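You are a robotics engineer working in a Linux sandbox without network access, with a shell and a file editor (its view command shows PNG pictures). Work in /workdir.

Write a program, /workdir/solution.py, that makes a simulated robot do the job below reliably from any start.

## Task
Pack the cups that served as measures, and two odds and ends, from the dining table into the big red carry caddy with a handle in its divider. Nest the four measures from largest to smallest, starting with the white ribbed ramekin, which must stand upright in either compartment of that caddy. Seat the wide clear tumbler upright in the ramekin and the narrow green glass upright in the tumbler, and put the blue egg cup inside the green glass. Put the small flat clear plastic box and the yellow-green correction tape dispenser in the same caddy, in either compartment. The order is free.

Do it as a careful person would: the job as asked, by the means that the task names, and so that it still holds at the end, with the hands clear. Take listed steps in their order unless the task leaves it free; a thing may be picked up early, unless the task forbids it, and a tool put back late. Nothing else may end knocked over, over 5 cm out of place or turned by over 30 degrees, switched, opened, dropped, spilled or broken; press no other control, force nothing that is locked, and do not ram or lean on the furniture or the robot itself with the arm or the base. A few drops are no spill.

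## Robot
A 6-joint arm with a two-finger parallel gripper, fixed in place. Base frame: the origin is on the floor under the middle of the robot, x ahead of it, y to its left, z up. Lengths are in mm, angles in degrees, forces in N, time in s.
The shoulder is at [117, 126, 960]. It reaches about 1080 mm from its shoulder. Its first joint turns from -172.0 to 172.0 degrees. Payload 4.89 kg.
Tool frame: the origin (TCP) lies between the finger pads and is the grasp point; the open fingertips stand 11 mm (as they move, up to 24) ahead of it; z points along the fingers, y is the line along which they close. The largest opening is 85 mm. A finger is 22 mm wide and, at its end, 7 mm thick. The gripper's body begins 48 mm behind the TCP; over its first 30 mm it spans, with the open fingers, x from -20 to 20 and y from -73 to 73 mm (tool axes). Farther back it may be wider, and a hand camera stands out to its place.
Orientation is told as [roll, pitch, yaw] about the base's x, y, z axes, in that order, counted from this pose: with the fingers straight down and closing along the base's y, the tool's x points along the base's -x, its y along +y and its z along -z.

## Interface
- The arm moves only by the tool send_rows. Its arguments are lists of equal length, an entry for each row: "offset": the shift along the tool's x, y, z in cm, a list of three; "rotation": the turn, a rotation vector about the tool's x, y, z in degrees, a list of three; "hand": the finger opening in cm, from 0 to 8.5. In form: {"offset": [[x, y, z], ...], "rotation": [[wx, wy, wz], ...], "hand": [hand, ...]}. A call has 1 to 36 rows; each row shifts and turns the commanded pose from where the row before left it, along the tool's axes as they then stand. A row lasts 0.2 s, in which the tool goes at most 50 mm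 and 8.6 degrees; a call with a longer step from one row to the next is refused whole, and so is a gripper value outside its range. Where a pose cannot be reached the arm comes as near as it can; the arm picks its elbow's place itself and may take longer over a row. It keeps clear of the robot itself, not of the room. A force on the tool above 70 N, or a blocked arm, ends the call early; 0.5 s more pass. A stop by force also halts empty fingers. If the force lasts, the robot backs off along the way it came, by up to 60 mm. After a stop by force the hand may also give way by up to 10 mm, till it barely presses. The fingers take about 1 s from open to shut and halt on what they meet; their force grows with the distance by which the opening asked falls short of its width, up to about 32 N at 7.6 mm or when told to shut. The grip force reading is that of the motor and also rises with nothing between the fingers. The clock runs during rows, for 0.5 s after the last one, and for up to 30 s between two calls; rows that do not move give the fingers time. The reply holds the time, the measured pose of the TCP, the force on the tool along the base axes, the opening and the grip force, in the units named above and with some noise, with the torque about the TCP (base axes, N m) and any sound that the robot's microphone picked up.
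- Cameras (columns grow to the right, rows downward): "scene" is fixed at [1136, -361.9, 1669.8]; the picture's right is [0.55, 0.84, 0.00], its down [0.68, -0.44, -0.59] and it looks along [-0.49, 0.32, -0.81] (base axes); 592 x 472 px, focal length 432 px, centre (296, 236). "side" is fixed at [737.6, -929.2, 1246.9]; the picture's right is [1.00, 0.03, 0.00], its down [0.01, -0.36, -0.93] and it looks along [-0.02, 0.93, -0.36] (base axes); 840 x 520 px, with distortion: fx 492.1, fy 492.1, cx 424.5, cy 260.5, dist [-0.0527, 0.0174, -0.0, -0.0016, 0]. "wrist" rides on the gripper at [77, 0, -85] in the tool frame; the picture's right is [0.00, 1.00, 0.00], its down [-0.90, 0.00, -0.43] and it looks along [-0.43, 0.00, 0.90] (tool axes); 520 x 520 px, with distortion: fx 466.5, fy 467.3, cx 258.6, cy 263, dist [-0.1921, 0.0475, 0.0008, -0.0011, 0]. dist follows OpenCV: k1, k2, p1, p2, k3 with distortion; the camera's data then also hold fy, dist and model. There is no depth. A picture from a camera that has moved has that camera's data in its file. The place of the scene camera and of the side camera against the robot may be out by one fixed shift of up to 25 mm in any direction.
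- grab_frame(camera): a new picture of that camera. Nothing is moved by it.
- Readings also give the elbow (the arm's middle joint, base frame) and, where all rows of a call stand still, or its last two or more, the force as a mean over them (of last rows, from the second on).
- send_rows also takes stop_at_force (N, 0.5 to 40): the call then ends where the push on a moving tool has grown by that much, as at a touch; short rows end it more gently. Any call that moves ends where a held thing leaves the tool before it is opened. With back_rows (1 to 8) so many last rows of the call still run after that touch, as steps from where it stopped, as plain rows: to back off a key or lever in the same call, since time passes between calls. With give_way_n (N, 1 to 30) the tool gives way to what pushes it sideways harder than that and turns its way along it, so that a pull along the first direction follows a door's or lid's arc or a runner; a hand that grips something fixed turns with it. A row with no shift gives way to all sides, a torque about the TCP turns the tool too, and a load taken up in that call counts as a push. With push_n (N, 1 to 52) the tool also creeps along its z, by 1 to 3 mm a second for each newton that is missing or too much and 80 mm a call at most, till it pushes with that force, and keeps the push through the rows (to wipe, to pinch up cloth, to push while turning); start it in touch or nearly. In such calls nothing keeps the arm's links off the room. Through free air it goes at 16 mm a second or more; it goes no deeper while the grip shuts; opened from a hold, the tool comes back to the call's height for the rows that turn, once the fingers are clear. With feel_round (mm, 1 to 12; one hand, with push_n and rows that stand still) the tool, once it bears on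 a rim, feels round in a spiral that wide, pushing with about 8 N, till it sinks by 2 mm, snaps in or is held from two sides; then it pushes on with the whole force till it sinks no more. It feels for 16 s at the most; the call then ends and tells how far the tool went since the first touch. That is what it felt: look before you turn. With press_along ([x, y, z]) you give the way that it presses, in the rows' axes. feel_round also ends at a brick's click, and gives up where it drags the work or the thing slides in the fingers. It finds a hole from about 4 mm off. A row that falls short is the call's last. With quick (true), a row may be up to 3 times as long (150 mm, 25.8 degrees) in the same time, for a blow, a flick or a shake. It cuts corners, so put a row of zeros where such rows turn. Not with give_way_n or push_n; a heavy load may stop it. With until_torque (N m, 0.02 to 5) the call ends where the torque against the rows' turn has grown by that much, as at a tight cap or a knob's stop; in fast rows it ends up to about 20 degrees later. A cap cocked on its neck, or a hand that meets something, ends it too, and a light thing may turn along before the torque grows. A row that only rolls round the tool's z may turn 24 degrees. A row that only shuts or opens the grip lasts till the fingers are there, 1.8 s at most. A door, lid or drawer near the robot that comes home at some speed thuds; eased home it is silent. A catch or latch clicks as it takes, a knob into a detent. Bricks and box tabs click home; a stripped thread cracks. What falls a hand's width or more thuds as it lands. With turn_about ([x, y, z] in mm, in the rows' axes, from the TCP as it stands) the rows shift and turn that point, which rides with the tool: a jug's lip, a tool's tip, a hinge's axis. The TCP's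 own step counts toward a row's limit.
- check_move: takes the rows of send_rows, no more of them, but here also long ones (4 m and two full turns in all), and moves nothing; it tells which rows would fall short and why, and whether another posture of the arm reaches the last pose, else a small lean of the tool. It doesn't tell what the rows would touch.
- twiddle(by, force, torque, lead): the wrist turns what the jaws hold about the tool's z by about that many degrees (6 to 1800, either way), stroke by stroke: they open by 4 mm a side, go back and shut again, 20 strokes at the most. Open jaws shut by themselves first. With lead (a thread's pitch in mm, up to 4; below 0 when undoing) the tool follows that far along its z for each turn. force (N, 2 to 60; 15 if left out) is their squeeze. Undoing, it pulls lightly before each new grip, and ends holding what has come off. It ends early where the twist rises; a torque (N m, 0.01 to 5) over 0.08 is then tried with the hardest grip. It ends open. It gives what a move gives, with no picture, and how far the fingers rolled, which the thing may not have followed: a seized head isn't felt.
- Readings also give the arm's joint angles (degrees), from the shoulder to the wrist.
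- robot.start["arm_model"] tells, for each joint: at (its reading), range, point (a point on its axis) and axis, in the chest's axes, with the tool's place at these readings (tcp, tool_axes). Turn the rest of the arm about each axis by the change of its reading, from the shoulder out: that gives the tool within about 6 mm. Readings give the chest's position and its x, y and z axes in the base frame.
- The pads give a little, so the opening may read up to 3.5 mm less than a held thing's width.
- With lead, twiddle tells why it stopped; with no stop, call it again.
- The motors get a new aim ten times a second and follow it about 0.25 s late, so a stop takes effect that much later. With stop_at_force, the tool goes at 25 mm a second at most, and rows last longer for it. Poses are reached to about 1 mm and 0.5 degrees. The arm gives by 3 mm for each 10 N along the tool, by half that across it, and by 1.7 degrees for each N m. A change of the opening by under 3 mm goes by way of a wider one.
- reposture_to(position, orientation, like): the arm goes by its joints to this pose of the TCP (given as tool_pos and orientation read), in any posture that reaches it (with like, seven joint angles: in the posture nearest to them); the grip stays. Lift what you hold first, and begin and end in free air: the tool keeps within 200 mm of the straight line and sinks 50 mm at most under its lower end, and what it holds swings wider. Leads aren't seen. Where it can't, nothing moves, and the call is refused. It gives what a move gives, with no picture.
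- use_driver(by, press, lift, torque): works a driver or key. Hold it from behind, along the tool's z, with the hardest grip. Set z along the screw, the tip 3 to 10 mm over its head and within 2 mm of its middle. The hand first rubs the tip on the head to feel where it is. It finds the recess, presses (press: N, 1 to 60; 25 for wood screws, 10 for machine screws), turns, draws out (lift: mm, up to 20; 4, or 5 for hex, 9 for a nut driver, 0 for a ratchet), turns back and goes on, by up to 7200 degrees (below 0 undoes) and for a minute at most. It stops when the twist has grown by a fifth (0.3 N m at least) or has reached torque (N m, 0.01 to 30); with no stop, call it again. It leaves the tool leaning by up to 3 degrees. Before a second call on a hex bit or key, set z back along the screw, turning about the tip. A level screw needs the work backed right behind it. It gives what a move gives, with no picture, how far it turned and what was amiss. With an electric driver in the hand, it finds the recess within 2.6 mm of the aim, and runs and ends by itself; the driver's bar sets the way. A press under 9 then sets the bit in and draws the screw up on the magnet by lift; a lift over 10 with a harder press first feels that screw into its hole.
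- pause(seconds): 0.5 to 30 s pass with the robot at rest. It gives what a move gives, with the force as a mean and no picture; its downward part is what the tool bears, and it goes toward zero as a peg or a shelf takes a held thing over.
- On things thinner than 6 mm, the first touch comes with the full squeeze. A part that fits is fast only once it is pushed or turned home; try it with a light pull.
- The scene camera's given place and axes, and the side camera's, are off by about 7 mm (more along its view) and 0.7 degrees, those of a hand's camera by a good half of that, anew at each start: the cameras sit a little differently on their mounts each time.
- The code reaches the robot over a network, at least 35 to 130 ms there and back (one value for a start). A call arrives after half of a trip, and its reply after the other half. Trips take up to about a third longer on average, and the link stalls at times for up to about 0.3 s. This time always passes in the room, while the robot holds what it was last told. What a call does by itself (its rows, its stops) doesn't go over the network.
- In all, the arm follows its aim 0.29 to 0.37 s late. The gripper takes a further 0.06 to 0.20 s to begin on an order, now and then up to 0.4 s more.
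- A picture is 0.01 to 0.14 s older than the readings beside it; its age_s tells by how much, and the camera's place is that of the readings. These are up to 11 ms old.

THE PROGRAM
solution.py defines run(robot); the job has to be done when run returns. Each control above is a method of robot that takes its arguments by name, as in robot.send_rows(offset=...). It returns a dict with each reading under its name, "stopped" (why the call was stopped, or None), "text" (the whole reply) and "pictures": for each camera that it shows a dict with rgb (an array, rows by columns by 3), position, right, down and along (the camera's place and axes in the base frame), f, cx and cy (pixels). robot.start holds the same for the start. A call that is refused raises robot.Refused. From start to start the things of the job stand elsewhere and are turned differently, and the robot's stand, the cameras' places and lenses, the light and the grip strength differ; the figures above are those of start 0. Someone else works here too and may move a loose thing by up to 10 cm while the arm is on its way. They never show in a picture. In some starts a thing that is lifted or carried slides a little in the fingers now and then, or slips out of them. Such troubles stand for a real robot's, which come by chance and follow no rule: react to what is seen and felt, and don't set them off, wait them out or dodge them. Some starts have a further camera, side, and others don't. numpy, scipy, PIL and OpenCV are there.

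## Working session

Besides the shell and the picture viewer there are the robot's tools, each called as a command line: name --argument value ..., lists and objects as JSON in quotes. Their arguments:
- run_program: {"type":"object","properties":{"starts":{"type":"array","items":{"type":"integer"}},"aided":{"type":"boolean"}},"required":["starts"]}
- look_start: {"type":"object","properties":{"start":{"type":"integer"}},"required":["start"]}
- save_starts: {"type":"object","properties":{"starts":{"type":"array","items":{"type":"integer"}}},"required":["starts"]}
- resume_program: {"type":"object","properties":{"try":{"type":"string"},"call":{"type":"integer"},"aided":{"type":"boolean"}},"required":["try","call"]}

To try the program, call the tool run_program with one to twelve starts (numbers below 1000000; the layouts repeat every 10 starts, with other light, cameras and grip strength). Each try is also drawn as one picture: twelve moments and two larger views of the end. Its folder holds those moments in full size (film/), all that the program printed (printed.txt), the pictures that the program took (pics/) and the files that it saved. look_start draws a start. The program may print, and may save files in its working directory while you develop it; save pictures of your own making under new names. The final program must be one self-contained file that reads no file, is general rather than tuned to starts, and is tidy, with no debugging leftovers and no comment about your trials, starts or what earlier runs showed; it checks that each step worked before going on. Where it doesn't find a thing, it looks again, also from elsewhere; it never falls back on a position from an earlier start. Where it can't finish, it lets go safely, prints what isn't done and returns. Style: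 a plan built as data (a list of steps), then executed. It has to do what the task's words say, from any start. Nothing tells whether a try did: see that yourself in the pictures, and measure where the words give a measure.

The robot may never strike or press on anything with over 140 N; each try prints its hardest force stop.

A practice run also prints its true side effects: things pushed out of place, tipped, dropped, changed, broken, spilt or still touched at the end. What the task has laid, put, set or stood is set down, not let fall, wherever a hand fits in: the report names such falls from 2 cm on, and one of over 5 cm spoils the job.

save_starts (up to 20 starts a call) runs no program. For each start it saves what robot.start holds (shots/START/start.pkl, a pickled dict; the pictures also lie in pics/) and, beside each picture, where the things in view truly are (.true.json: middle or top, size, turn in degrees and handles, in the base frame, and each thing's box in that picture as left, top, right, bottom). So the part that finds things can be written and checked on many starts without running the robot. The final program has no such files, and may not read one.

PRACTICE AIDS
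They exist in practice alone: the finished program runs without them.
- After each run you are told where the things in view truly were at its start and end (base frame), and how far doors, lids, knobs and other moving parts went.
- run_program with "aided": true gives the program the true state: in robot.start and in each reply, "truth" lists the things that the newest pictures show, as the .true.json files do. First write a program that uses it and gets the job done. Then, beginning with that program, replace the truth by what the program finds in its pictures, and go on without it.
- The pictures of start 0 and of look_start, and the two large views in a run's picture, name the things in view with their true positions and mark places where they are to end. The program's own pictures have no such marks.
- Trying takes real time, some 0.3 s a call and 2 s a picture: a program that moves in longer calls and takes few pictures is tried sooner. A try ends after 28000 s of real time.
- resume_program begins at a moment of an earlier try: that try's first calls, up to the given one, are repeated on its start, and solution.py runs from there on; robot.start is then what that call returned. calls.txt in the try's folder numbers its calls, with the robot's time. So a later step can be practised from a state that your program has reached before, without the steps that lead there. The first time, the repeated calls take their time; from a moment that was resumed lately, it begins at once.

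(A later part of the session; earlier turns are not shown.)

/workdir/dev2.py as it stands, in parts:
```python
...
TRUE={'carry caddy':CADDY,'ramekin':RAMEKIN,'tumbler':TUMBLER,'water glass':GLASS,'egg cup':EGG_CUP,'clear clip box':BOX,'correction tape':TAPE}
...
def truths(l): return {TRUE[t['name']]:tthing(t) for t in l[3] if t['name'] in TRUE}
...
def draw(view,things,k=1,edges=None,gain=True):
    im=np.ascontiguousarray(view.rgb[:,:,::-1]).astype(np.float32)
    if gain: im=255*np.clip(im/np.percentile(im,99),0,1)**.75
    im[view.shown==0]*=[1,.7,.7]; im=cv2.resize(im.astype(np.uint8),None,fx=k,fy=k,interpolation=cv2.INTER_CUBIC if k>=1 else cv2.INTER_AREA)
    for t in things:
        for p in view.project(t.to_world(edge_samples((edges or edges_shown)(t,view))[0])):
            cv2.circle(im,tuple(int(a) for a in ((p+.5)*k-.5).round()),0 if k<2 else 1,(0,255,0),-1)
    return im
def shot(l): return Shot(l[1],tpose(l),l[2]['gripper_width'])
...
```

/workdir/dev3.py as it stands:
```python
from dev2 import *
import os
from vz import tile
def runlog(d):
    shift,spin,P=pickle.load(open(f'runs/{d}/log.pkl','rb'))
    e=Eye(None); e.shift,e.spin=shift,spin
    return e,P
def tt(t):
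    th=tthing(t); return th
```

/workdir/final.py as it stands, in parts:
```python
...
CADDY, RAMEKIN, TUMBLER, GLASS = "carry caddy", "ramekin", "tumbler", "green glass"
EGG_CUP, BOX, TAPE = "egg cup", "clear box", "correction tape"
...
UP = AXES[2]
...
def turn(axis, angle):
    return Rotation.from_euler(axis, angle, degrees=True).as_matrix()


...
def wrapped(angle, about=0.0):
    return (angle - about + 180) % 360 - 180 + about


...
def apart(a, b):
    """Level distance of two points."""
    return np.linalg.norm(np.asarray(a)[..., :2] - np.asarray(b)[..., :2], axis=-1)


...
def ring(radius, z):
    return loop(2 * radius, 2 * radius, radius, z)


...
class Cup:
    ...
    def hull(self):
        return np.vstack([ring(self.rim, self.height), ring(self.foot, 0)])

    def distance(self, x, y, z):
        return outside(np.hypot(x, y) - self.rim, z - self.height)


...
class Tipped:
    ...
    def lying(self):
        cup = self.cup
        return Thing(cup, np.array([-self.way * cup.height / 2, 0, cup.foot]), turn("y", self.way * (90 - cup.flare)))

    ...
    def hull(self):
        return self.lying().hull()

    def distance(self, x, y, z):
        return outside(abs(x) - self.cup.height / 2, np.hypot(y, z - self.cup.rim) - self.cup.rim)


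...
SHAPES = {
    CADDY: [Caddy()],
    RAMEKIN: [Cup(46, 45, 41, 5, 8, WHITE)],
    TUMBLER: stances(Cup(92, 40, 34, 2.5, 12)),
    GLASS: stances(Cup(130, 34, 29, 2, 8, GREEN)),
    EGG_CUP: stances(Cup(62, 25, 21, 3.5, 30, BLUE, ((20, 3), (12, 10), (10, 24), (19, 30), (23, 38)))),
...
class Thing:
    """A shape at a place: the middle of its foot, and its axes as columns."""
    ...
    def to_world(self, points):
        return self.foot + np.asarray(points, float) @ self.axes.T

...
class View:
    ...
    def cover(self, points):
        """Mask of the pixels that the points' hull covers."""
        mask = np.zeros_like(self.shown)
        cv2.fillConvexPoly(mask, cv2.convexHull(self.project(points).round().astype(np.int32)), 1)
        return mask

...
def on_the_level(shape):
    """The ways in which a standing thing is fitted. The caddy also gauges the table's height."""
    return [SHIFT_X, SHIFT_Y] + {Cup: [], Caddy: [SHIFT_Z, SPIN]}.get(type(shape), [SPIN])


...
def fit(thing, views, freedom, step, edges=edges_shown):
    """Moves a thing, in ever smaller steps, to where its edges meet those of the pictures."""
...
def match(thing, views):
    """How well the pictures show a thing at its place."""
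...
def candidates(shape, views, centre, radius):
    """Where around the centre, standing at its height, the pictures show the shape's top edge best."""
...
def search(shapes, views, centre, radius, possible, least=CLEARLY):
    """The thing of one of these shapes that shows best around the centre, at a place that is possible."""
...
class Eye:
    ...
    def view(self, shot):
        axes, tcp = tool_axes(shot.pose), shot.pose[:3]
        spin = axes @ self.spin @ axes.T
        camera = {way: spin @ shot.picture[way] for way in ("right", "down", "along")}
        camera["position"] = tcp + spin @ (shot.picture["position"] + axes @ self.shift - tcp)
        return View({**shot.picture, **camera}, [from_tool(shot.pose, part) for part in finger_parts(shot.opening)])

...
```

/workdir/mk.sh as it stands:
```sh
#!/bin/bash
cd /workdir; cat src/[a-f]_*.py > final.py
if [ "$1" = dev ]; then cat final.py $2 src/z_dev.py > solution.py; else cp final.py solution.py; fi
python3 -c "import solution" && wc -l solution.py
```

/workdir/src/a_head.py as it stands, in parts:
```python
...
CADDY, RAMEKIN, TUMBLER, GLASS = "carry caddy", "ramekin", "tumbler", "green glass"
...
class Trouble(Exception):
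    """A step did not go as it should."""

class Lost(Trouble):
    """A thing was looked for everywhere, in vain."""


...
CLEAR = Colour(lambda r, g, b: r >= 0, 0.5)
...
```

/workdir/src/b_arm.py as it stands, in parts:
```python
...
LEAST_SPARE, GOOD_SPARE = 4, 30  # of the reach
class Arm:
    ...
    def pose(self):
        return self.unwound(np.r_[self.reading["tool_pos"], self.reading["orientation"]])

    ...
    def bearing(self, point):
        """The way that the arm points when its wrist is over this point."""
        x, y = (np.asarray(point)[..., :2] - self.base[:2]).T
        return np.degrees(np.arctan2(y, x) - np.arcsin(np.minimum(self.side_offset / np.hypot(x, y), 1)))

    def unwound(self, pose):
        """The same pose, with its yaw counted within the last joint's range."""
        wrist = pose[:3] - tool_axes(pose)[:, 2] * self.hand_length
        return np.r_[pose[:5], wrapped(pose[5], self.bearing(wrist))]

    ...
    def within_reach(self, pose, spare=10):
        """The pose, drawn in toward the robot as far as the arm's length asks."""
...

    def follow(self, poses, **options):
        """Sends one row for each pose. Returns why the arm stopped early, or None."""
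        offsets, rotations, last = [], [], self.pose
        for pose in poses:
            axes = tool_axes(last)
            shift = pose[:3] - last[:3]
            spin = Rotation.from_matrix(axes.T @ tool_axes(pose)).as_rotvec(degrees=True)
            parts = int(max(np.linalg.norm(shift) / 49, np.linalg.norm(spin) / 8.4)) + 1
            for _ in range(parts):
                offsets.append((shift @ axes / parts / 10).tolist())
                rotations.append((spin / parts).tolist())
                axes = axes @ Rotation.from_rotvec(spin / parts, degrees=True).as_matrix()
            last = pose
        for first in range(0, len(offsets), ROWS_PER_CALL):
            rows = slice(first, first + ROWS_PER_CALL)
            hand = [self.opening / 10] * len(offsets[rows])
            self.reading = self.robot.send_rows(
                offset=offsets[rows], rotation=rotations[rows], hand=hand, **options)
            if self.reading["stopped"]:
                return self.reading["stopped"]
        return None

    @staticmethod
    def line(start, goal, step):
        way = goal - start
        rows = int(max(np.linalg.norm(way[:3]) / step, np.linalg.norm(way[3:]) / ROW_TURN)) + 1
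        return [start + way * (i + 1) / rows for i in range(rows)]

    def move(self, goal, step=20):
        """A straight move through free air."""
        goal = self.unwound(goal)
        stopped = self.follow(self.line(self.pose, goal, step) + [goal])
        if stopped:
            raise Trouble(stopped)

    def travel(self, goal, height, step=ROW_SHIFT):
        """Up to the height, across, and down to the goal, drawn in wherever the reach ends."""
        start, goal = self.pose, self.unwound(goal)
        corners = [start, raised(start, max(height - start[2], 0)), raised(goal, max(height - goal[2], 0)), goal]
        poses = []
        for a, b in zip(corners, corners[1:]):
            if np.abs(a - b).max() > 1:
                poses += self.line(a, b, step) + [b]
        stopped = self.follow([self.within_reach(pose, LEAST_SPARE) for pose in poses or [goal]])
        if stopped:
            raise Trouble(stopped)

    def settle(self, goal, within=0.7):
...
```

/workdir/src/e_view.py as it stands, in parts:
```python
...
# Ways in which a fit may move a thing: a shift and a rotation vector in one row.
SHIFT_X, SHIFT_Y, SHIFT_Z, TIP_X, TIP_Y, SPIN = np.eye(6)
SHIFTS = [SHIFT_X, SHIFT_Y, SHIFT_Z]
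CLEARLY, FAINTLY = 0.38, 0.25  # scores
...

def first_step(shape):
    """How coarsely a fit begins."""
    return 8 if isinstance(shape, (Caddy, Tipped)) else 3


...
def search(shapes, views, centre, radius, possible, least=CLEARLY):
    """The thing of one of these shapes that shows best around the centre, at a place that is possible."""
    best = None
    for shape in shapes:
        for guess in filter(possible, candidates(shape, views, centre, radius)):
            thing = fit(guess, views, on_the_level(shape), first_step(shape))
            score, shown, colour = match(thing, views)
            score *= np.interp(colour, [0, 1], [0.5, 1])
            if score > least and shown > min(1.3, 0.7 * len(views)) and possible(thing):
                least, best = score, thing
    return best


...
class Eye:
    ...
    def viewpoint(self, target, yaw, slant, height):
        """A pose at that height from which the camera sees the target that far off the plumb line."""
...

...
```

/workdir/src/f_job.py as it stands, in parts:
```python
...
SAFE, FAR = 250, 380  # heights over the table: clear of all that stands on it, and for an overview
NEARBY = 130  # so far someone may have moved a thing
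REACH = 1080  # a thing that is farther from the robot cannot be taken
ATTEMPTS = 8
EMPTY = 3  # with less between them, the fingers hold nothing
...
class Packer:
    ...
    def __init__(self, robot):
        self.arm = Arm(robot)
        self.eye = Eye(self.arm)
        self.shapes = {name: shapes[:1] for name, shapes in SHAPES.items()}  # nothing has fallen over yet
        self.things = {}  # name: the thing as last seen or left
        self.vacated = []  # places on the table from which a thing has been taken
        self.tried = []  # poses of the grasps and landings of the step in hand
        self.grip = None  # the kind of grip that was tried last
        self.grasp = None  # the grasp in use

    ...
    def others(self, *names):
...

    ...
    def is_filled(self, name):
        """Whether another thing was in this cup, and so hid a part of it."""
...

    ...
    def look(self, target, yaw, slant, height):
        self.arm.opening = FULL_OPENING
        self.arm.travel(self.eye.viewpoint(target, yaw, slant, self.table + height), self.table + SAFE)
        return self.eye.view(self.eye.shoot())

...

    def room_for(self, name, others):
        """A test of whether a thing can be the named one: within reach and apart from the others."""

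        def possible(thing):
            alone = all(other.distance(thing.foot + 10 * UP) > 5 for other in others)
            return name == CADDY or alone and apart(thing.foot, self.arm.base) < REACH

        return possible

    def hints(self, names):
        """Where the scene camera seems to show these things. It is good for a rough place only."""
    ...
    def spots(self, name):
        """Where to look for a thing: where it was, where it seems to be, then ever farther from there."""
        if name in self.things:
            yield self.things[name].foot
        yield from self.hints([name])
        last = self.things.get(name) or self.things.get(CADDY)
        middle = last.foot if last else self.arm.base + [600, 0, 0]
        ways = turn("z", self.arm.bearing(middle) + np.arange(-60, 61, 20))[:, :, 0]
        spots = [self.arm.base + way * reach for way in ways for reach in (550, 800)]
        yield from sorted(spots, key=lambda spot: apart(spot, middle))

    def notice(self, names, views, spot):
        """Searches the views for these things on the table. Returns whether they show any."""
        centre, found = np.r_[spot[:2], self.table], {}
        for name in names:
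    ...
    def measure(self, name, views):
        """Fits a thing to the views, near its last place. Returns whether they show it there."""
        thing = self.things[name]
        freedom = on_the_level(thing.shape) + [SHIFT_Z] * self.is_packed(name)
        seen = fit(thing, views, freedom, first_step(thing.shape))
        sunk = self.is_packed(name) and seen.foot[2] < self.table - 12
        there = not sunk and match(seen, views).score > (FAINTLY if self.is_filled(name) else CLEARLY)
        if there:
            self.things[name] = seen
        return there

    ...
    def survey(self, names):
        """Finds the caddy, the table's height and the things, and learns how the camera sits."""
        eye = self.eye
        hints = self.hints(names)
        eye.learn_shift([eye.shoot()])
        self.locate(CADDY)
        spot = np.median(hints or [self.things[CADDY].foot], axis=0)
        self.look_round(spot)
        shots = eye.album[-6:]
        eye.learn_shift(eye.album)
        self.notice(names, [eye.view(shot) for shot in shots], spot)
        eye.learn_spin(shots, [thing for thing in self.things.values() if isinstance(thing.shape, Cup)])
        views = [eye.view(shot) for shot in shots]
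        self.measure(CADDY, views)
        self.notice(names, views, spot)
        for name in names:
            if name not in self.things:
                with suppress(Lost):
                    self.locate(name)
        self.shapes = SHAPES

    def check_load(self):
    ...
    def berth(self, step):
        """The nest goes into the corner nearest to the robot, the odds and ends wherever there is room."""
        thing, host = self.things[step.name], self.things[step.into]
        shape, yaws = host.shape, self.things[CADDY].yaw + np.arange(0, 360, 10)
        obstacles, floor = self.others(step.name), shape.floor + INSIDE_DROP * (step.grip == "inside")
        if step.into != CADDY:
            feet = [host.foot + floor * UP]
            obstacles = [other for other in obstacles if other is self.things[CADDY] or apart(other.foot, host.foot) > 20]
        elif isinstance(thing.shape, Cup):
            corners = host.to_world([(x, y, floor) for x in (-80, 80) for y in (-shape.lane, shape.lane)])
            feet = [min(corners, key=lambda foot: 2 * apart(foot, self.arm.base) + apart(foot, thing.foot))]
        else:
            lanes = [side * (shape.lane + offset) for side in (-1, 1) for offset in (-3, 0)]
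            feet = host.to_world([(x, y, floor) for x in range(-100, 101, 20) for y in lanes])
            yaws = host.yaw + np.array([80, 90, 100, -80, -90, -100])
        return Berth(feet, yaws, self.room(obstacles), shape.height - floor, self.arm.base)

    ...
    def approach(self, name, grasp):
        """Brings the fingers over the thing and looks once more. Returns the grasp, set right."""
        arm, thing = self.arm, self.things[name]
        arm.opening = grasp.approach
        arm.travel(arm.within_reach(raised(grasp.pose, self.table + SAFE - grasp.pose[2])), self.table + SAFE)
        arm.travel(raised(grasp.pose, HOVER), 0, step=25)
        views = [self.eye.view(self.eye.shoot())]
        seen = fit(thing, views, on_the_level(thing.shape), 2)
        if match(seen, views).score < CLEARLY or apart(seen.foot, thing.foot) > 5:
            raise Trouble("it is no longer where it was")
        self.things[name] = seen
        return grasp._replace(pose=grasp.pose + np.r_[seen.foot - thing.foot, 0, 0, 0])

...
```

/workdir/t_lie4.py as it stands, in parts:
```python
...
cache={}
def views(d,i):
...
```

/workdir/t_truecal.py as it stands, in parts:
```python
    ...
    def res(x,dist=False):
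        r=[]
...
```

```bash
cd /workdir; cat > t_lie7.py <<'E'
from t_lie4 import *
G=search.__globals__; mode=sys.argv[1]
es=edges_shown
def es2(thing,view):
    L=es(thing,view)
    if isinstance(thing.shape,Tipped) and not thing.shape.cup.bends:
        c=thing.shape.cup; r=np.interp(c.floor,[0,c.height],[c.foot,c.rim])-c.wall
        L=L+[thing.shape.lying().to_world(ring(r,c.floor))]
    return L
if mode=='ring': G['edges_shown']=es2; fit.__defaults__=(es2,)
out={}; INV={v:k for k,v in TRUE.items()}
for d,i,n,foot,yaw,sc,spot in cases:
    if n==EGG_CUP or sc<0.2: continue
    if len(cache)>2: cache.clear()
    V=views(d,i); res=[]
    P=cache[d][1]; O=[t for k,t in truths(P[i+1]).items() if k!=n]
    for sh in SHAPES[n][1:]:
        for g in candidates(sh,V,spot,400):
            t=fit(g,V,on_the_level(sh),8); m=match(t,V)
            if m.shown>1.3 and all(o.distance(t.foot+10*UP)>5 for o in O): res.append((m.score*np.interp(m.colour,[0,1],[.5,1]),apart(t.foot,foot)<6 and abs(wrapped(t.yaw+90-90*sh.way-yaw))<10, apart(t.foot,foot)>40))
    out.setdefault(n,[]).append((max([r[0] for r in res if r[1]] or [0]),max([r[0] for r in res if r[2]] or [0])))
for n,v in out.items(): print(mode,n[:5],'true ',*(f'{100*a:2.0f}' for a,b in v)); print(mode,n[:5],'false',*(f'{100*b:2.0f}' for a,b in v))
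E
export OMP_NUM_THREADS=1 OPENBLAS_NUM_THREADS=1; (timeout 575 python t_lie7.py plain & timeout 575 python t_lie7.py ring; wait)
```

```text
plain green true  54 55 56 54 55 57 49 59 58 59 60 55 50 56 43 48 43 51 54 53 54 57
plain green false 34 28 24 21 33 31 19 33 31 20 35 32 26 31 15 38 33 17 17 23 34 16
plain tumbl true  39 43 38 54 42 44 50 51  0  0  0 51 47 49 58 52  0 46 34 33 41 57 59 52  0 33  0 49  0 54 49 55 46
plain tumbl false 27 23 31 18 31 19 21 23 37 32 23 29 30 25 28 36 27 21 30 19 30 25 26 31 34 30 30 22 38 24 26 19 22
ring green true  39 39 37 42 38 38 34 37 45 45 41 46 33 32 32 44 35 38 49 40 34 42
ring green false 28 26 17 21 32 21 16 30 25 23 28 26 20 37 22 28 33 20 22 23 36 17
ring tumbl true  30 37 30 38  0 32 42 38  0  0  0 39 36 45 43 38  0 38 31 33 30 43 35 43  0 36  0 40  0 41 45 42 38
ring tumbl false 27 17 24 25 28 18 21 19 25 34 17 23 20 19 21 18 19 27 23 19 18 19 18 23 18 20 27 19 30 29 19 18 18
```

```bash
cd /workdir; grep -E "search green|sight green" runs/017_start40/log.txt | sed 's/^ *//; s/array//; s/  */ /g' | cut -c1-140 | sed -n 4,12p; cat > t_a.py <<'E'
from dev3 import *
e,P=runlog('017_start40')
t0=[float(l.split()[0]) for l in open('runs/017_start40/log.txt') if 'search green glass 3' in l][0]
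idx=[i for i,l in enumerate(P) if t0-7<l[2]['time_s']<t0+.1][-3:]
V=[e.view(shot(P[i])) for i in idx]
T=Thing(SHAPES[GLASS][1],np.array([1034.4,-403.7,768]),turn('z',97))
cv2.imwrite('t_a.png',np.hstack([draw(v,[T],gain=False) for v in V]))
for v in V:
    px=v.rgb[v.cover(T.hull())&v.shown>0]; print(len(px),np.median(px,axis=0) if len(px) else 0, np.median(v.rgb[v.shown>0],axis=0))
E
python t_a.py
```

```text
269.2 sight green glass True 0.74 [ 937.7 -362. 768. ] err[ 0.7 -1. -2. ] tilt0
301.0 sight green glass False 0.09 [ 937.7 -361.2 768. ] err[ 151.7 -255.2 31. ] tilt88
301.0 search green glass 2 (([1033.2, -404. , 768. ]), 96, 'Tipped', 68, [0.4, 1.64, 1.46], 'err[ 247.2 -298. 0. ] tilt88')
305.8 sight green glass True 0.39 [1034.4 -404. 768. ] err[ 248.4 -298. 0. ] tilt88
315.0 sight green glass True 0.40 [1034.4 -403.7 768. ] err[ 248.4 -297.7 0. ] tilt88
326.1 sight green glass True 0.39 [1033.9 -403.2 768. ] err[ 247.9 -297.2 0. ] tilt88
335.9 sight green glass True 0.39 [1033.7 -403.7 768. ] err[ 247.7 -297.7 0. ] tilt88
345.9 sight green glass True 0.40 [1034.7 -403.7 768. ] err[ 248.7 -297.7 0. ] tilt88
355.6 sight green glass True 0.39 [1034.2 -403.5 768. ] err[ 248.2 -297.5 0. ] tilt88Traceback (most recent call last):
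  File "/workdir/t_a.py", line 3, in <module>
    t0=[float(l.split()[0]) for l in open('runs/017_start40/log.txt') if 'search green glass 3' in l][0]
       ~~~~~~~~~~~~~~~~~~~~~~~~~~~~~~~~~~~~~~~~~~~~~~~~~~~~~~~~~~~~~~~~~~~~~~~~~~~~~~~~~~~~~~~~~~~~~~^^^
IndexError: list index out of range
```

View /workdir/t_a.png

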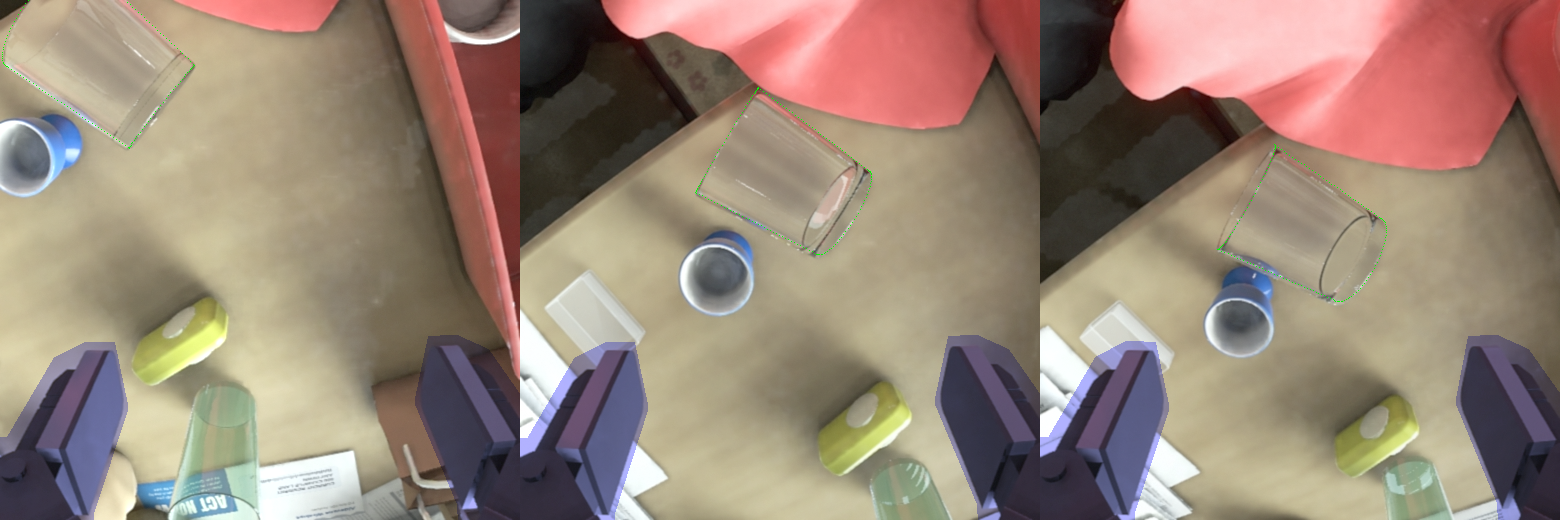

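```bash
cd /workdir; python - <<'E'
def edit(p,*pairs):
    s=open(p).read()
    for a,b in pairs:
        assert s.count(a)==1,(p,a)
        s=s.replace(a,b)
    open(p,'w').write(s)
edit('src/a_head.py',('''class Lost(Trouble):
''','''class OutOfReach(Trouble):
    """The arm did not get to where it was sent."""


class Lost(Trouble):
'''))
edit('src/b_arm.py',
('''        offsets, rotations, last = [], [], self.pose
''','''        offsets, rotations, places, last = [], [], [], self.pose
'''),
('''            for _ in range(parts):
                offsets.append(''','''            for part in range(parts):
                places.append(last[:3] + shift * (part + 1) / parts)
                offsets.append('''),
('''                return self.reading["stopped"]
        return None
''','''                return self.reading["stopped"]
            if np.linalg.norm(self.pose[:3] - places[rows][-1]) > 25:
                raise OutOfReach("the arm cannot get there")
        return None

    def glide(self, poses):
        """Follows the poses through free air."""
        if stopped := self.follow(poses):
            raise Trouble(stopped)
'''),
('''        """A straight move through free air."""
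        goal = self.unwound(goal)
        stopped = self.follow(self.line(self.pose, goal, step) + [goal])
        if stopped:
            raise Trouble(stopped)
''','''        """Straight to the goal."""
        goal = self.unwound(goal)
        self.glide(self.line(self.pose, goal, step) + [goal])
'''),
('''        stopped = self.follow([self.within_reach(pose, LEAST_SPARE) for pose in poses or [goal]])
        if stopped:
            raise Trouble(stopped)
''','''        self.glide([self.within_reach(pose, LEAST_SPARE) for pose in poses or [goal]])
'''))
edit('src/e_view.py',
('''SHIFT_X, SHIFT_Y, SHIFT_Z, TIP_X, TIP_Y, SPIN = np.eye(6)
''','''SHIFT_X, SHIFT_Y, SHIFT_Z, SPIN = np.eye(6)[[0, 1, 2, 5]]
'''),
('''def first_step(shape):
    """How coarsely a fit begins."""
    return 8 if isinstance(shape, (Caddy, Tipped)) else 3
''','''def least_score(shape):
    """The score that proves a thing. Of tipped cups, clear ones show faintly and the rest have look-alikes."""
    if isinstance(shape, Tipped):
        return 0.3 if shape.colour is CLEAR else 0.42
    return CLEARLY
'''),
('''on_the_level(shape), first_step(shape))''','''on_the_level(shape), 8 if isinstance(shape, (Caddy, Tipped)) else 3)'''))
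edit('src/f_job.py',
('''REACH = 1080  # a thing that is farther from the robot cannot be taken
''','''ROLL = 300  # so far a cup that has slipped may end up from the places where things were taken
SWEEP = 75  # to either side; beyond that the arm would meet the robot's body
'''),
('''        self.arm.travel(self.eye.viewpoint(target, yaw, slant, self.table + height), self.table + SAFE)
''','''        with suppress(OutOfReach):
            self.arm.travel(self.eye.viewpoint(target, yaw, slant, self.table + height), self.table + SAFE)
'''),
('''        """A test of whether a thing can be the named one: within reach and apart from the others."""

        def possible(thing):
            alone = all(other.distance(thing.foot + 10 * UP) > 5 for other in others)
            return name == CADDY or alone and apart(thing.foot, self.arm.base) < REACH
''','''        """A test of whether the named thing can be at a place, apart from the others."""

        def possible(thing):
            if isinstance(thing.shape, Tipped) and all(apart(thing.foot, foot) > ROLL for foot in self.vacated):
                return False
            return name == CADDY or all(other.distance(thing.foot + 10 * UP) > 5 for other in others)
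'''),
('''        if name in self.things:
            yield self.things[name].foot
        yield from self.hints([name])
        last = self.things.get(name) or self.things.get(CADDY)
        middle = last.foot if last else self.arm.base + [600, 0, 0]
        ways = turn("z", self.arm.bearing(middle) + np.arange(-60, 61, 20))[:, :, 0]
        spots = [self.arm.base + way * reach for way in ways for reach in (550, 800)]
        yield from sorted(spots, key=lambda spot: apart(spot, middle))
''','''        last = self.things.get(name) or self.things.get(CADDY)
        middle = last.foot if last else self.arm.base + [600, 0, 0]
        if name in self.things:
            yield middle
        yield from self.hints([name])
        ways = turn("z", np.linspace(-SWEEP, SWEEP, 9))[:, :, 0]
        spots = [self.arm.base + way * reach for way in ways for reach in (600, 800)]
        yield from sorted(spots, key=lambda spot: apart(spot, middle))[:12]
'''),
('''        seen = fit(thing, views, freedom, first_step(thing.shape))
''','''        seen = fit(thing, views, freedom, 8 if name == CADDY else 3)
'''),
('''(FAINTLY if self.is_filled(name) else CLEARLY)''','''(FAINTLY if self.is_filled(name) else least_score(seen.shape))'''),
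('''        if match(seen, views).score < CLEARLY or apart(seen.foot, thing.foot) > 5:''','''        if match(seen, views).score < least_score(seen.shape) or apart(seen.foot, thing.foot) > 5:'''),
('''            obstacles = [other for other in obstacles if other is self.things[CADDY] or apart(other.foot, host.foot) > 20]
''','''            obstacles = [self.things[CADDY]] + [other for other in self.others(step.name, CADDY)
                                                if apart(other.foot, host.foot) > 20]
'''),
('''        self.shapes = {name: shapes[:1] for name, shapes in SHAPES.items()}  # nothing has fallen over yet
''',''),
('''        self.shapes = SHAPES
''','''        self.shapes = SHAPES
'''),
)
edit('src/f_job.py',('''        self.things = {}  # name''','''        self.shapes = {name: shapes[:1] for name, shapes in SHAPES.items()}  # nothing has fallen over yet
        self.things = {}  # name'''))
E
./mk.sh; awk 'length>120{print FILENAME": "FNR": "length}' solution.py
grep -h -A1 -E "tipped (green|egg)" runs/01[5-7]_*/log.txt >/dev/null; python - <<'E'
import glob,re
for n in ('tumbler','green glass','egg cup'):
    a=[];b=[]
    for f in sorted(glob.glob('/workdir/runs/01[5-7]_*/log.txt')):
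        L=open(f).read().split('\n')
        for i,l in enumerate(L):
            if 'tipped '+n in l and abs(float(re.search(r'err\[ *([-\d.]+)',l).group(1)))<6:
                s=[x for x in L[max(i-3,0):i] if 'sight '+n in x]; m=[x for x in L[i+1:i+5] if 'match' in x]
                if s: a.append(re.search(r'True ([\d.]+)',s[-1]).group(1)[2:])
                if m: b.append(re.search(r'match -?([\d.]+)',m[0]).group(1)[2:])
    print(n,'sight',*a); print(n,'approach',*b)
E
```

```text
1318 solution.py
tumbler sight 45 43 43 43 42 43 44 44 44 45 51 52 53 53 52 52 52 52 53 53 53 52 54 53 54 42 54 53 51 53 53 55 56 53 52 52 52 53 52 52 51 47 49 47 46
tumbler approach 20 27 14 21 28 26 25 23 22 52 22 25 21 23 20 19 26 24 20 21 20 20 22 21 25 44 61 63 62 61 62 61 60 62 61 64 61 61 40 56 52 52 58 59 53
green glass sight 62 62 57 59 56 62 58 64 45 59 55 68 64 47 49 60 60 59 61 60 59
green glass approach 41 45 64 62 66 68 60 66 66 64 59 64 68 52 60 68 59 62 59 58 62
egg cup sight 71 71 70 71 70 72 69 73 71
egg cup approach 68 46 70 45 64 68 69 69 69
```

```bash
cd /workdir; sed -i 's/key=lambda spot: apart(spot, middle))\[:12\]/key=lambda spot: apart(spot, middle))/; s/room_for/place_test/g' src/f_job.py; ./mk.sh dev; cp -r src old/src_v4
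```

```text
1391 solution.py
```

run_program --starts '[50,51,52,53,54,55,56,57,58,59]'

```text
start 50: the program ran to its end; ended at 417 s after 235 calls; force stops 0; side effects: none; picture: runs/018_start50/film.png
truly, at the start (base frame, mm): ramekin middle [621.0, -180.0, 795.0], turned 179.0 degrees; carry caddy middle [741.0, 50.0, 876.0], turned 0.0 degrees; tumbler middle [760.0, -200.0, 816.0], turned 180.0 degrees; water glass middle [937.0, -361.0, 835.0], turned 154.0 degrees; egg cup middle [650.0, -320.0, 801.0], turned 180.0 degrees; clear clip box middle [635.0, -438.0, 781.0], turned -175.0 degrees; correction tape middle [809.0, -370.0, 792.0], turned -32.0 degrees
truly, at the end (base frame, mm): ramekin middle [660.0, -12.0, 798.0], turned -117.0 degrees; carry caddy middle [741.0, 50.0, 876.0], turned 0.0 degrees; tumbler middle [663.0, -13.0, 829.0], turned -109.0 degrees; water glass middle [662.0, -14.0, 860.0], turned -145.0 degrees; egg cup middle [663.0, -14.0, 835.0], turned 52.0 degrees; clear clip box middle [660.0, 110.0, 786.0], turned 90.0 degrees; correction tape middle [780.0, -10.0, 797.0], turned 90.0 degrees; kraft gift bag middle [968.0, -76.0, 851.0], turned -96.0 degrees; kraft gift bag middle [1064.0, -53.0, 853.0], turned -94.0 degrees; large envelope middle [829.0, 335.0, 848.0], turned -124.0 degrees; large envelope middle [798.0, 319.0, 795.0], turned -81.0 degrees; large envelope middle [801.0, 337.0, 823.0], turned -131.0 degrees; envelope middle [659.0, 301.0, 772.0], turned -92.0 degrees; envelope middle [846.0, 344.0, 852.0], turned -111.0 degrees; envelope middle [830.0, 356.0, 866.0], turned -76.0 degrees; envelope middle [818.0, 341.0, 828.0], turned -126.0 degrees
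  59.0 survey table 769.0 [ 2.2  3.2 -8.2] [ 3.9 -4.5 -7.6] missing []
 416.8 end

start 51: the program ran to its end; ended at 449 s after 253 calls; force stops 0; side effects: none; picture: runs/018_start51/film.png
truly, at the start (base frame, mm): ramekin middle [621.0, -130.0, 795.0], turned 179.0 degrees; carry caddy middle [741.0, 100.0, 876.0], turned 0.0 degrees; tumbler middle [760.0, -150.0, 816.0], turned 180.0 degrees; water glass middle [922.0, -257.0, 835.0], turned 138.0 degrees; egg cup middle [650.0, -270.0, 801.0], turned 180.0 degrees; clear clip box middle [635.0, -387.0, 781.0], turned -175.0 degrees; correction tape middle [831.0, -253.0, 792.0], turned -78.0 degrees; gym towel middle [233.0, -539.0, 871.0], its own corners [[362.0, -631.0, 894.0], [350.0, -449.0, 849.0], [160.0, -462.0, 773.0], [116.0, -632.0, 824.0]], 72% lying open
truly, at the end (base frame, mm): ramekin middle [662.0, 36.0, 798.0], turned -121.0 degrees; carry caddy middle [740.0, 100.0, 876.0], turned 0.0 degrees; tumbler middle [664.0, 35.0, 829.0], turned -102.0 degrees; water glass middle [662.0, 36.0, 860.0], turned -145.0 degrees; egg cup middle [664.0, 34.0, 835.0], turned 60.0 degrees; clear clip box middle [661.0, 161.0, 786.0], turned 90.0 degrees; correction tape middle [781.0, 41.0, 797.0], turned -90.0 degrees; kraft gift bag middle [968.0, -26.0, 851.0], turned -96.0 degrees; kraft gift bag middle [1064.0, -2.0, 853.0], turned -94.0 degrees; large envelope middle [829.0, 385.0, 848.0], turned -124.0 degrees; large envelope middle [798.0, 369.0, 795.0], turned -80.0 degrees; large envelope middle [801.0, 387.0, 823.0], turned -131.0 degrees; envelope middle [846.0, 394.0, 852.0], turned -111.0 degrees; envelope middle [659.0, 351.0, 772.0], turned -92.0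 degrees; envelope middle [830.0, 407.0, 866.0], turned -76.0 degrees; envelope middle [818.0, 391.0, 828.0], turned -126.0 degrees
  35.9 survey table 770.2 [-1.   6.5  0.8] [-3.1 -4.  -1.8] missing []
 168.7 TROUBLE ['carry_out:green glass'] pick:green glass stopped in row 6: the held thing left the tool; the commanded 
 448.9 end

start 52: the program ran to its end; ended at 405 s after 230 calls; force stops 0; side effects: none; picture: runs/018_start52/film.png
truly, at the start (base frame, mm): ramekin middle [621.0, -230.0, 795.0], turned 179.0 degrees; carry caddy middle [741.0, 0.0, 876.0], turned 0.0 degrees; tumbler middle [760.0, -250.0, 816.0], turned 180.0 degrees; water glass middle [952.0, -325.0, 835.0], turned 0.0 degrees; egg cup middle [650.0, -370.0, 801.0], turned 180.0 degrees; clear clip box middle [635.0, -487.0, 781.0], turned -175.0 degrees; correction tape middle [844.0, -372.0, 792.0], turned -18.0 degrees
truly, at the end (base frame, mm): ramekin middle [664.0, -61.0, 798.0], turned -111.0 degrees; carry caddy middle [741.0, 0.0, 876.0], turned 0.0 degrees; tumbler middle [666.0, -61.0, 829.0], turned -105.0 degrees; water glass middle [665.0, -62.0, 860.0], turned 59.0 degrees; egg cup middle [666.0, -62.0, 835.0], turned 66.0 degrees; clear clip box middle [660.0, 60.0, 786.0], turned 90.0 degrees; correction tape middle [780.0, -60.0, 797.0], turned 90.0 degrees; kraft gift bag middle [968.0, -126.0, 851.0], turned -96.0 degrees; kraft gift bag middle [1064.0, -102.0, 853.0], turned -94.0 degrees; large envelope middle [829.0, 285.0, 848.0], turned -124.0 degrees; large envelope middle [798.0, 269.0, 795.0], turned -80.0 degrees; large envelope middle [801.0, 287.0, 823.0], turned -131.0 degrees; envelope middle [659.0, 251.0, 772.0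], turned -92.0 degrees; envelope middle [846.0, 294.0, 852.0], turned -111.0 degrees; envelope middle [830.0, 307.0, 866.0], turned -76.0 degrees; envelope middle [818.0, 291.0, 828.0], turned -126.0 degrees
  35.0 survey table 769.2 [-5.8 -5.2  8. ] [ 2.9  0.9 -3.2] missing []
 405.3 end

start 53: the program ran to its end; ended at 429 s after 233 calls; force stops 0; side effects: none; picture: runs/018_start53/film.png
truly, at the start (base frame, mm): ramekin middle [383.0, -566.0, 795.0], turned 134.0 degrees; carry caddy middle [630.0, -488.0, 876.0], turned -45.0 degrees; tumbler middle [467.0, -679.0, 816.0], turned 135.0 degrees; water glass middle [431.0, -792.0, 835.0], turned 105.0 degrees; egg cup middle [304.0, -686.0, 801.0], turned 135.0 degrees; clear clip box middle [210.0, -758.0, 781.0], turned 140.0 degrees; correction tape middle [493.0, -892.0, 792.0], turned 3.0 degrees
truly, at the end (base frame, mm): ramekin middle [529.0, -475.0, 798.0], turned -165.0 degrees; carry caddy middle [630.0, -488.0, 876.0], turned -45.0 degrees; tumbler middle [531.0, -476.0, 829.0], turned -141.0 degrees; water glass middle [530.0, -475.0, 860.0], turned 159.0 degrees; egg cup middle [531.0, -478.0, 835.0], turned 15.0 degrees; clear clip box middle [614.0, -389.0, 786.0], turned -135.0 degrees; correction tape middle [618.0, -557.0, 797.0], turned 45.0 degrees; kraft gift bag middle [702.0, -738.0, 851.0], turned -141.0 degrees; kraft gift bag middle [786.0, -789.0, 853.0], turned -139.0 degrees; large envelope middle [894.0, -349.0, 848.0], turned -169.0 degrees; large envelope middle [861.0, -339.0, 795.0], turned -125.0 degrees; large envelope middle [875.0, -328.0, 823.0], turned -176.0 degrees; envelope middle [750.0, -253.0, 772.0], turned -137.0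 degrees; envelope middle [912.0, -355.0, 852.0], turned -156.0 degrees; envelope middle [910.0, -335.0, 866.0], turned -121.0 degrees; envelope middle [891.0, -337.0, 828.0], turned -171.0 degrees
  36.8 survey table 769.2 [-0.7 -1.3 -6. ] [-1.8  1.8  3.4] missing []
 429.0 end

start 54: the program ran to its end; ended at 443 s after 240 calls; force stops 0; side effects: none; picture: runs/018_start54/film.png
truly, at the start (base frame, mm): ramekin middle [671.0, -130.0, 795.0], turned 179.0 degrees; carry caddy middle [791.0, 100.0, 876.0], turned 0.0 degrees; tumbler middle [810.0, -150.0, 816.0], turned 180.0 degrees; water glass middle [914.0, -257.0, 835.0], turned -38.0 degrees; egg cup middle [700.0, -270.0, 801.0], turned -180.0 degrees; clear clip box middle [685.0, -387.0, 781.0], turned -175.0 degrees; correction tape middle [837.0, -365.0, 792.0], turned -57.0 degrees; gym towel middle [283.0, -539.0, 871.0], its own corners [[412.0, -631.0, 894.0], [400.0, -449.0, 849.0], [210.0, -462.0, 773.0], [166.0, -632.0, 824.0]], 72% lying open
truly, at the end (base frame, mm): ramekin middle [713.0, 43.0, 798.0], turned -121.0 degrees; carry caddy middle [791.0, 100.0, 876.0], turned 0.0 degrees; tumbler middle [713.0, 41.0, 829.0], turned -135.0 degrees; water glass middle [711.0, 41.0, 860.0], turned 13.0 degrees; egg cup middle [714.0, 39.0, 835.0], turned 57.0 degrees; clear clip box middle [711.0, 158.0, 786.0], turned 90.0 degrees; correction tape middle [833.0, 43.0, 797.0], turned 90.0 degrees; kraft gift bag middle [1018.0, -26.0, 851.0], turned -96.0 degrees; kraft gift bag middle [1114.0, -2.0, 853.0], turned -94.0 degrees; large envelope middle [879.0, 385.0, 848.0], turned -124.0 degrees; large envelope middle [848.0, 369.0, 795.0], turned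 -80.0 degrees; large envelope middle [851.0, 387.0, 823.0], turned -131.0 degrees; envelope middle [880.0, 407.0, 866.0], turned -76.0 degrees; envelope middle [709.0, 351.0, 772.0], turned -92.0 degrees; envelope middle [891.0, 409.0, 869.0], turned -110.0 degrees; envelope middle [742.0, 366.0, 777.0], turned -80.0 degrees
  37.9 survey table 769.5 [-1.2 -2.8  2.2] [0.9 1.5 1.8] missing []
 442.6 end

start 55: the program ran to its end; ended at 482 s after 264 calls; force stops 0; side effects: none; picture: runs/018_start55/film.png
truly, at the start (base frame, mm): ramekin middle [671.0, -230.0, 795.0], turned 179.0 degrees; carry caddy middle [791.0, 0.0, 876.0], turned 0.0 degrees; tumbler middle [810.0, -250.0, 816.0], turned 180.0 degrees; water glass middle [881.0, -380.0, 835.0], turned -126.0 degrees; egg cup middle [700.0, -370.0, 801.0], turned 180.0 degrees; clear clip box middle [685.0, -488.0, 781.0], turned -175.0 degrees; correction tape middle [993.0, -431.0, 792.0], turned -33.0 degrees
truly, at the end (base frame, mm): ramekin middle [713.0, -62.0, 798.0], turned -115.0 degrees; carry caddy middle [791.0, -1.0, 876.0], turned 0.0 degrees; tumbler middle [715.0, -62.0, 829.0], turned -127.0 degrees; water glass middle [713.0, -61.0, 860.0], turned -47.0 degrees; egg cup middle [714.0, -61.0, 835.0], turned 61.0 degrees; clear clip box middle [709.0, 61.0, 786.0], turned 100.0 degrees; correction tape middle [830.0, -60.0, 797.0], turned -90.0 degrees; kraft gift bag middle [1018.0, -126.0, 851.0], turned -96.0 degrees; kraft gift bag middle [1114.0, -103.0, 853.0], turned -94.0 degrees; large envelope middle [879.0, 285.0, 848.0], turned -124.0 degrees; envelope middle [880.0, 269.0, 808.0], turned -112.0 degrees; large envelope middle [848.0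, 269.0, 795.0], turned -81.0 degrees; large envelope middle [851.0, 287.0, 823.0], turned -131.0 degrees; envelope middle [709.0, 251.0, 772.0], turned -92.0 degrees; envelope middle [896.0, 294.0, 852.0], turned -111.0 degrees; envelope middle [880.0, 306.0, 866.0], turned -76.0 degrees
  36.6 survey table 769.8 [ 2.5  5.2 -4. ] [ 0.1 -2.3 -1.4] missing []
 348.4 landing -0.22 [892.2 -67.2 807.2  -0.  -40.  100. ]
 481.7 end

start 56: the program ran to its end; ended at 526 s after 280 calls; force stops 0; side effects: none; picture: runs/018_start56/film.png
truly, at the start (base frame, mm): ramekin middle [621.0, -180.0, 795.0], turned 179.0 degrees; carry caddy middle [741.0, 50.0, 876.0], turned 0.0 degrees; tumbler middle [760.0, -200.0, 816.0], turned 180.0 degrees; water glass middle [815.0, -417.0, 835.0], turned 118.0 degrees; egg cup middle [650.0, -320.0, 801.0], turned 180.0 degrees; clear clip box middle [635.0, -437.0, 781.0], turned -175.0 degrees; correction tape middle [915.0, -361.0, 792.0], turned 117.0 degrees
truly, at the end (base frame, mm): ramekin middle [664.0, -12.0, 798.0], turned -117.0 degrees; carry caddy middle [741.0, 50.0, 876.0], turned 0.0 degrees; tumbler middle [665.0, -13.0, 829.0], turned -108.0 degrees; water glass middle [664.0, -12.0, 860.0], turned 17.0 degrees; egg cup middle [661.0, -10.0, 835.0], turned 62.0 degrees; clear clip box middle [660.0, 110.0, 786.0], turned 90.0 degrees; correction tape middle [780.0, -7.0, 797.0], turned -90.0 degrees; kraft gift bag middle [968.0, -76.0, 851.0], turned -96.0 degrees; kraft gift bag middle [1064.0, -52.0, 853.0], turned -94.0 degrees; large envelope middle [829.0, 335.0, 848.0], turned -124.0 degrees; envelope middle [792.0, 334.0, 818.0], turned -115.0 degrees; envelope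 middle [830.0, 320.0, 808.0], turned -112.0 degrees; large envelope middle [798.0, 319.0, 795.0], turned -80.0 degrees; large envelope middle [801.0, 337.0, 823.0], turned -131.0 degrees; envelope middle [659.0, 301.0, 772.0], turned -92.0 degrees; envelope middle [846.0, 344.0, 852.0], turned -111.0 degrees
  35.7 survey table 768.8 [-4.8 -1.2 -1.8] [ 2.3  3.7 -4.7] missing []
 342.6 TROUBLE ['carry_out:correction tape'] pick:correction tape stopped in row 2: the held thing left the tool; the co
 389.9 landing -0.42 [659.9 111.9 809.    0.   15.   90.1]
 526.3 end

start 57: the program ran to its end; ended at 411 s after 232 calls; force stops 0; side effects: none; picture: runs/018_start57/film.png
truly, at the start (base frame, mm): ramekin middle [621.0, -130.0, 795.0], turned 179.0 degrees; carry caddy middle [741.0, 100.0, 876.0], turned 0.0 degrees; tumbler middle [760.0, -150.0, 816.0], turned 180.0 degrees; water glass middle [911.0, -285.0, 835.0], turned -88.0 degrees; egg cup middle [650.0, -270.0, 801.0], turned 180.0 degrees; clear clip box middle [635.0, -388.0, 781.0], turned -175.0 degrees; correction tape middle [810.0, -330.0, 792.0], turned 27.0 degrees
truly, at the end (base frame, mm): ramekin middle [663.0, 37.0, 798.0], turned -118.0 degrees; carry caddy middle [741.0, 100.0, 876.0], turned 0.0 degrees; tumbler middle [666.0, 37.0, 829.0], turned -112.0 degrees; water glass middle [663.0, 36.0, 860.0], turned -46.0 degrees; egg cup middle [666.0, 35.0, 835.0], turned 61.0 degrees; clear clip box middle [660.0, 158.0, 786.0], turned 90.0 degrees; correction tape middle [753.0, 50.0, 797.0], turned 90.0 degrees; kraft gift bag middle [968.0, -26.0, 851.0], turned -96.0 degrees; kraft gift bag middle [1064.0, -3.0, 853.0], turned -94.0 degrees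; envelope middle [659.0, 351.0, 772.0], turned -92.0 degrees; large envelope middle [829.0, 385.0, 848.0], turned -124.0 degrees; envelope middle [692.0, 366.0, 777.0], turned -80.0 degrees; large envelope middle [798.0, 369.0, 795.0], turned -81.0 degrees; large envelope middle [801.0, 387.0, 823.0], turned -131.0 degrees; envelope middle [846.0, 394.0, 852.0], turned -111.0 degrees; envelope middle [830.0, 406.0, 866.0], turned -76.0 degrees
  35.6 survey table 769.2 [ 5.7 -0.3 -5.3] [-1.2  5.1 -2.3] missing []
 376.5 sight correction tape False 0.30 [780.8  41.8 773. ] 
 411.2 end

start 58: the program ran to its end; ended at 472 s after 254 calls; force stops 0; side effects: none; picture: runs/018_start58/film.png
truly, at the start (base frame, mm): ramekin middle [621.0, -180.0, 795.0], turned 179.0 degrees; carry caddy middle [741.0, 50.0, 876.0], turned 0.0 degrees; tumbler middle [760.0, -200.0, 816.0], turned 180.0 degrees; water glass middle [938.0, -267.0, 835.0], turned 63.0 degrees; egg cup middle [650.0, -320.0, 801.0], turned 180.0 degrees; clear clip box middle [635.0, -438.0, 781.0], turned -175.0 degrees; correction tape middle [832.0, -401.0, 792.0], turned 16.0 degrees; coral t-shirt middle [370.0, -26.0, 806.0], its own corners (two of the hem, then the upper outer ends) [[433.0, 281.0, 705.0], [243.0, 229.0, 627.0], [261.0, -245.0, 614.0], [647.0, -141.0, 771.0]], the middle of its top edge [397.0, -283.0, 822.0], 56% lying open
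truly, at the end (base frame, mm): ramekin middle [661.0, -12.0, 798.0], turned -117.0 degrees; carry caddy middle [740.0, 49.0, 876.0], turned 0.0 degrees; tumbler middle [662.0, -11.0, 829.0], turned -108.0 degrees; water glass middle [659.0, -13.0, 860.0], turned 118.0 degrees; egg cup middle [656.0, -12.0, 835.0], turned 65.0 degrees; clear clip box middle [663.0, 107.0, 786.0], turned 90.0 degrees; correction tape middle [779.0, -9.0, 797.0], turned -80.0 degrees; kraft gift bag middle [968.0, -76.0, 851.0], turned -96.0 degrees; kraft gift bag middle [1064.0, -53.0, 853.0], turned -94.0 degrees; large envelope middle [829.0, 335.0, 848.0], turned -124.0 degrees; envelope middle [792.0, 334.0, 818.0], turned -115.0 degrees; envelope middle [830.0, 319.0, 808.0], turned -112.0 degrees; large envelope middle [798.0, 319.0, 795.0], turned -81.0 degrees; large envelope middle [801.0, 337.0, 823.0], turned -131.0 degrees; envelope middle [659.0, 301.0, 772.0], turned -92.0 degrees; envelope middle [846.0, 344.0, 852.0], turned -111.0 degrees
  35.4 survey table 769.2 [-1.   3.5  1. ] [0.5 0.5 1.8] missing []
 351.0 TROUBLE ['carry_out:correction tape'] pick:correction tape stopped in row 9: the held thing left the tool; the co
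 471.8 end

start 59: the program ran to its end; ended at 452 s after 253 calls; force stops 0; side effects: none; picture: runs/018_start59/film.png
truly, at the start (base frame, mm): ramekin middle [621.0, -130.0, 795.0], turned 179.0 degrees; carry caddy middle [741.0, 100.0, 876.0], turned 0.0 degrees; tumbler middle [760.0, -150.0, 816.0], turned 180.0 degrees; water glass middle [930.0, -283.0, 835.0], turned 126.0 degrees; egg cup middle [650.0, -270.0, 801.0], turned 180.0 degrees; clear clip box middle [635.0, -388.0, 781.0], turned -175.0 degrees; correction tape middle [805.0, -284.0, 792.0], turned 108.0 degrees
truly, at the end (base frame, mm): ramekin middle [661.0, 37.0, 798.0], turned -120.0 degrees; carry caddy middle [741.0, 99.0, 876.0], turned 0.0 degrees; tumbler middle [662.0, 38.0, 829.0], turned -112.0 degrees; water glass middle [660.0, 38.0, 860.0], turned 168.0 degrees; egg cup middle [660.0, 38.0, 835.0], turned 67.0 degrees; clear clip box middle [660.0, 157.0, 786.0], turned 90.0 degrees; correction tape middle [781.0, 40.0, 797.0], turned 90.0 degrees; kraft gift bag middle [968.0, -26.0, 851.0], turned -96.0 degrees; kraft gift bag middle [1064.0, -3.0, 853.0], turned -94.0 degrees; large envelope middle [829.0, 385.0, 848.0], turned -124.0 degrees; large envelope middle [798.0, 369.0, 795.0], turned -81.0 degrees; large envelope middle [801.0, 387.0, 823.0], turned -131.0 degrees; envelope middle [846.0, 394.0, 852.0], turned -111.0 degrees; envelope middle [659.0, 351.0, 772.0], turned -92.0 degrees; envelope middle [830.0, 406.0, 866.0], turned -76.0 degrees; envelope middle [692.0, 366.0, 777.0], turned -80.0 degrees
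  35.6 survey table 769.2 [-4.8  4.8 -0.7] [-0.  -1.7 -1.6] missing []
 267.5 TROUBLE ['carry_out:clear box'] approach:clear box it is no longer where it was [ 633.4 -386.1  841.2    0.1  -10
 287.2 sight clear box False 0.03 [ 635.6 -387.1  769.2] 
 452.3 end
```

```bash
cd /workdir; wc -l solution.py final.py; diff -rq src old/src_v4; ls runs | tail -11 | tr '\n' ' '; echo; grep -il "fall\|fell\|press" runs/018_*/printed.txt; for s in 56 57 58; do echo == $s; awk '$1>335' runs/018_start$s/log.txt | grep -E "TROUBLE|grasp|landing|RESULT|sight corr|search|feel True|load" | sed 's/^ *//; s/array//; s/  */ /g' | cut -c1-150 | head -22; done
```

```text
  1391 solution.py
  1318 final.py
  2709 total
017_start48 018_start50 018_start51 018_start52 018_start53 018_start54 018_start55 018_start56 018_start57 018_start58 018_start59 
== 56
342.6 TROUBLE ['carry_out:correction tape'] pick:correction tape stopped in row 2: the held thing left the tool; the commanded pose is now the measure
362.1 sight correction tape True 0.70 [ 909.9 -364.7 768.8] 
379.1 grasp [ 908. -360.3 803.7 0. 15. 120. ] shift [-0.2 1.5 0. ] mid [-0. 0. 12.9] 
389.9 load correction tape mid [-0.3 -0. 13.9] tilt 0.1 
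389.9 landing -0.42 [659.9 111.9 809. 0. 15. 90.1]
389.9 landing 1.0 [ 815.9 -414.4 804.7 0. 15. 75. ]
401.6 load correction tape mid [ 0.1 -0. 12.5] tilt 0.0 
404.8 feel True left [ 0.6 0.2 13. -0. 0.1 0.2]
426.5 sight correction tape True 0.63 [ 815.6 -417.6 768.8] 
443.1 grasp [ 814.9 -417.2 804. 0. -10. 255.5] shift [-1.2 -1.8 0. ] mid [-0. 0. 12.9] 
454.1 load correction tape mid [ 0. 0. 13.2] tilt 0.2 
454.1 landing 0.67 [780.2 -9.4 808.2 0. -10. 90.2]
465.0 load correction tape mid [ 0.6 0. 16.1] tilt 0.0 
475.0 feel True left [ 0.2 0.8 14.3 0. 0.1 -0.1]
494.5 sight correction tape True 0.57 [779.8 -7.1 774.2] 
494.5 RESULT correction tape None
500.1 RESULT egg cup None
513.4 RESULT clear box None
526.3 sight correction tape True 0.55 [779.5 -7. 775. ] 
526.3 RESULT correction tape None
== 57
338.9 load correction tape mid [ 0.2 -0. 14.2] tilt 0.1 
338.9 landing 0.67 [780.8 39.6 809.5 -0. -10. 89.9]
347.8 load correction tape mid [ 0.1 0. 13.4] tilt 0.2 
356.9 feel True left [ 0.8 -0.1 12.3 -0.4 0.1 0.1]
376.5 sight correction tape False 0.30 [780.8 41.8 773. ] 
376.5 search correction tape 2 (([753.2, 49.2, 773. ]), 91, 'Block', 45, [0.63, 2.0, 1.87], '')
379.7 sight correction tape True 0.56 [753.2 49.2 775.4] 
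379.7 RESULT correction tape None
385.4 RESULT egg cup None
398.3 RESULT clear box None
411.2 sight correction tape True 0.59 [753.4 49.2 775.2] 
411.2 RESULT correction tape None
== 58
340.2 grasp [ 831. -401.8 804.5 0. -10. 15.3] shift [0.5 0.2 0. ] mid [-0. 0. 12.9] 
351.0 TROUBLE ['carry_out:correction tape'] pick:correction tape stopped in row 9: the held thing left the tool; the commanded pose is now the measure
364.7 sight correction tape True 0.69 [ 833.7 -400.5 769.2] 
380.7 grasp [ 832.8 -398.9 804.6 6. -5. 193.5] shift [-1.8 0. 0. ] mid [ 0. 0. 12.9] 
393.2 load correction tape mid [-0.4 0.5 8.5] tilt 5.9 
393.2 landing 0.32 [780.5 -13.2 803.9 -0. -5. 100. ]
406.0 load correction tape mid [ 0.3 0.5 16.4] tilt 0.2 
417.5 feel True left [-1. 2.2 13.9 -0.1 -0.2 0.1]
437.8 sight correction tape True 0.55 [778.7 -10. 774.1] 
437.8 RESULT correction tape None
444.5 RESULT egg cup None
458.1 RESULT clear box None
471.8 sight correction tape True 0.53 [778.9 -9.8 774.1] 
471.8 RESULT correction tape None
```

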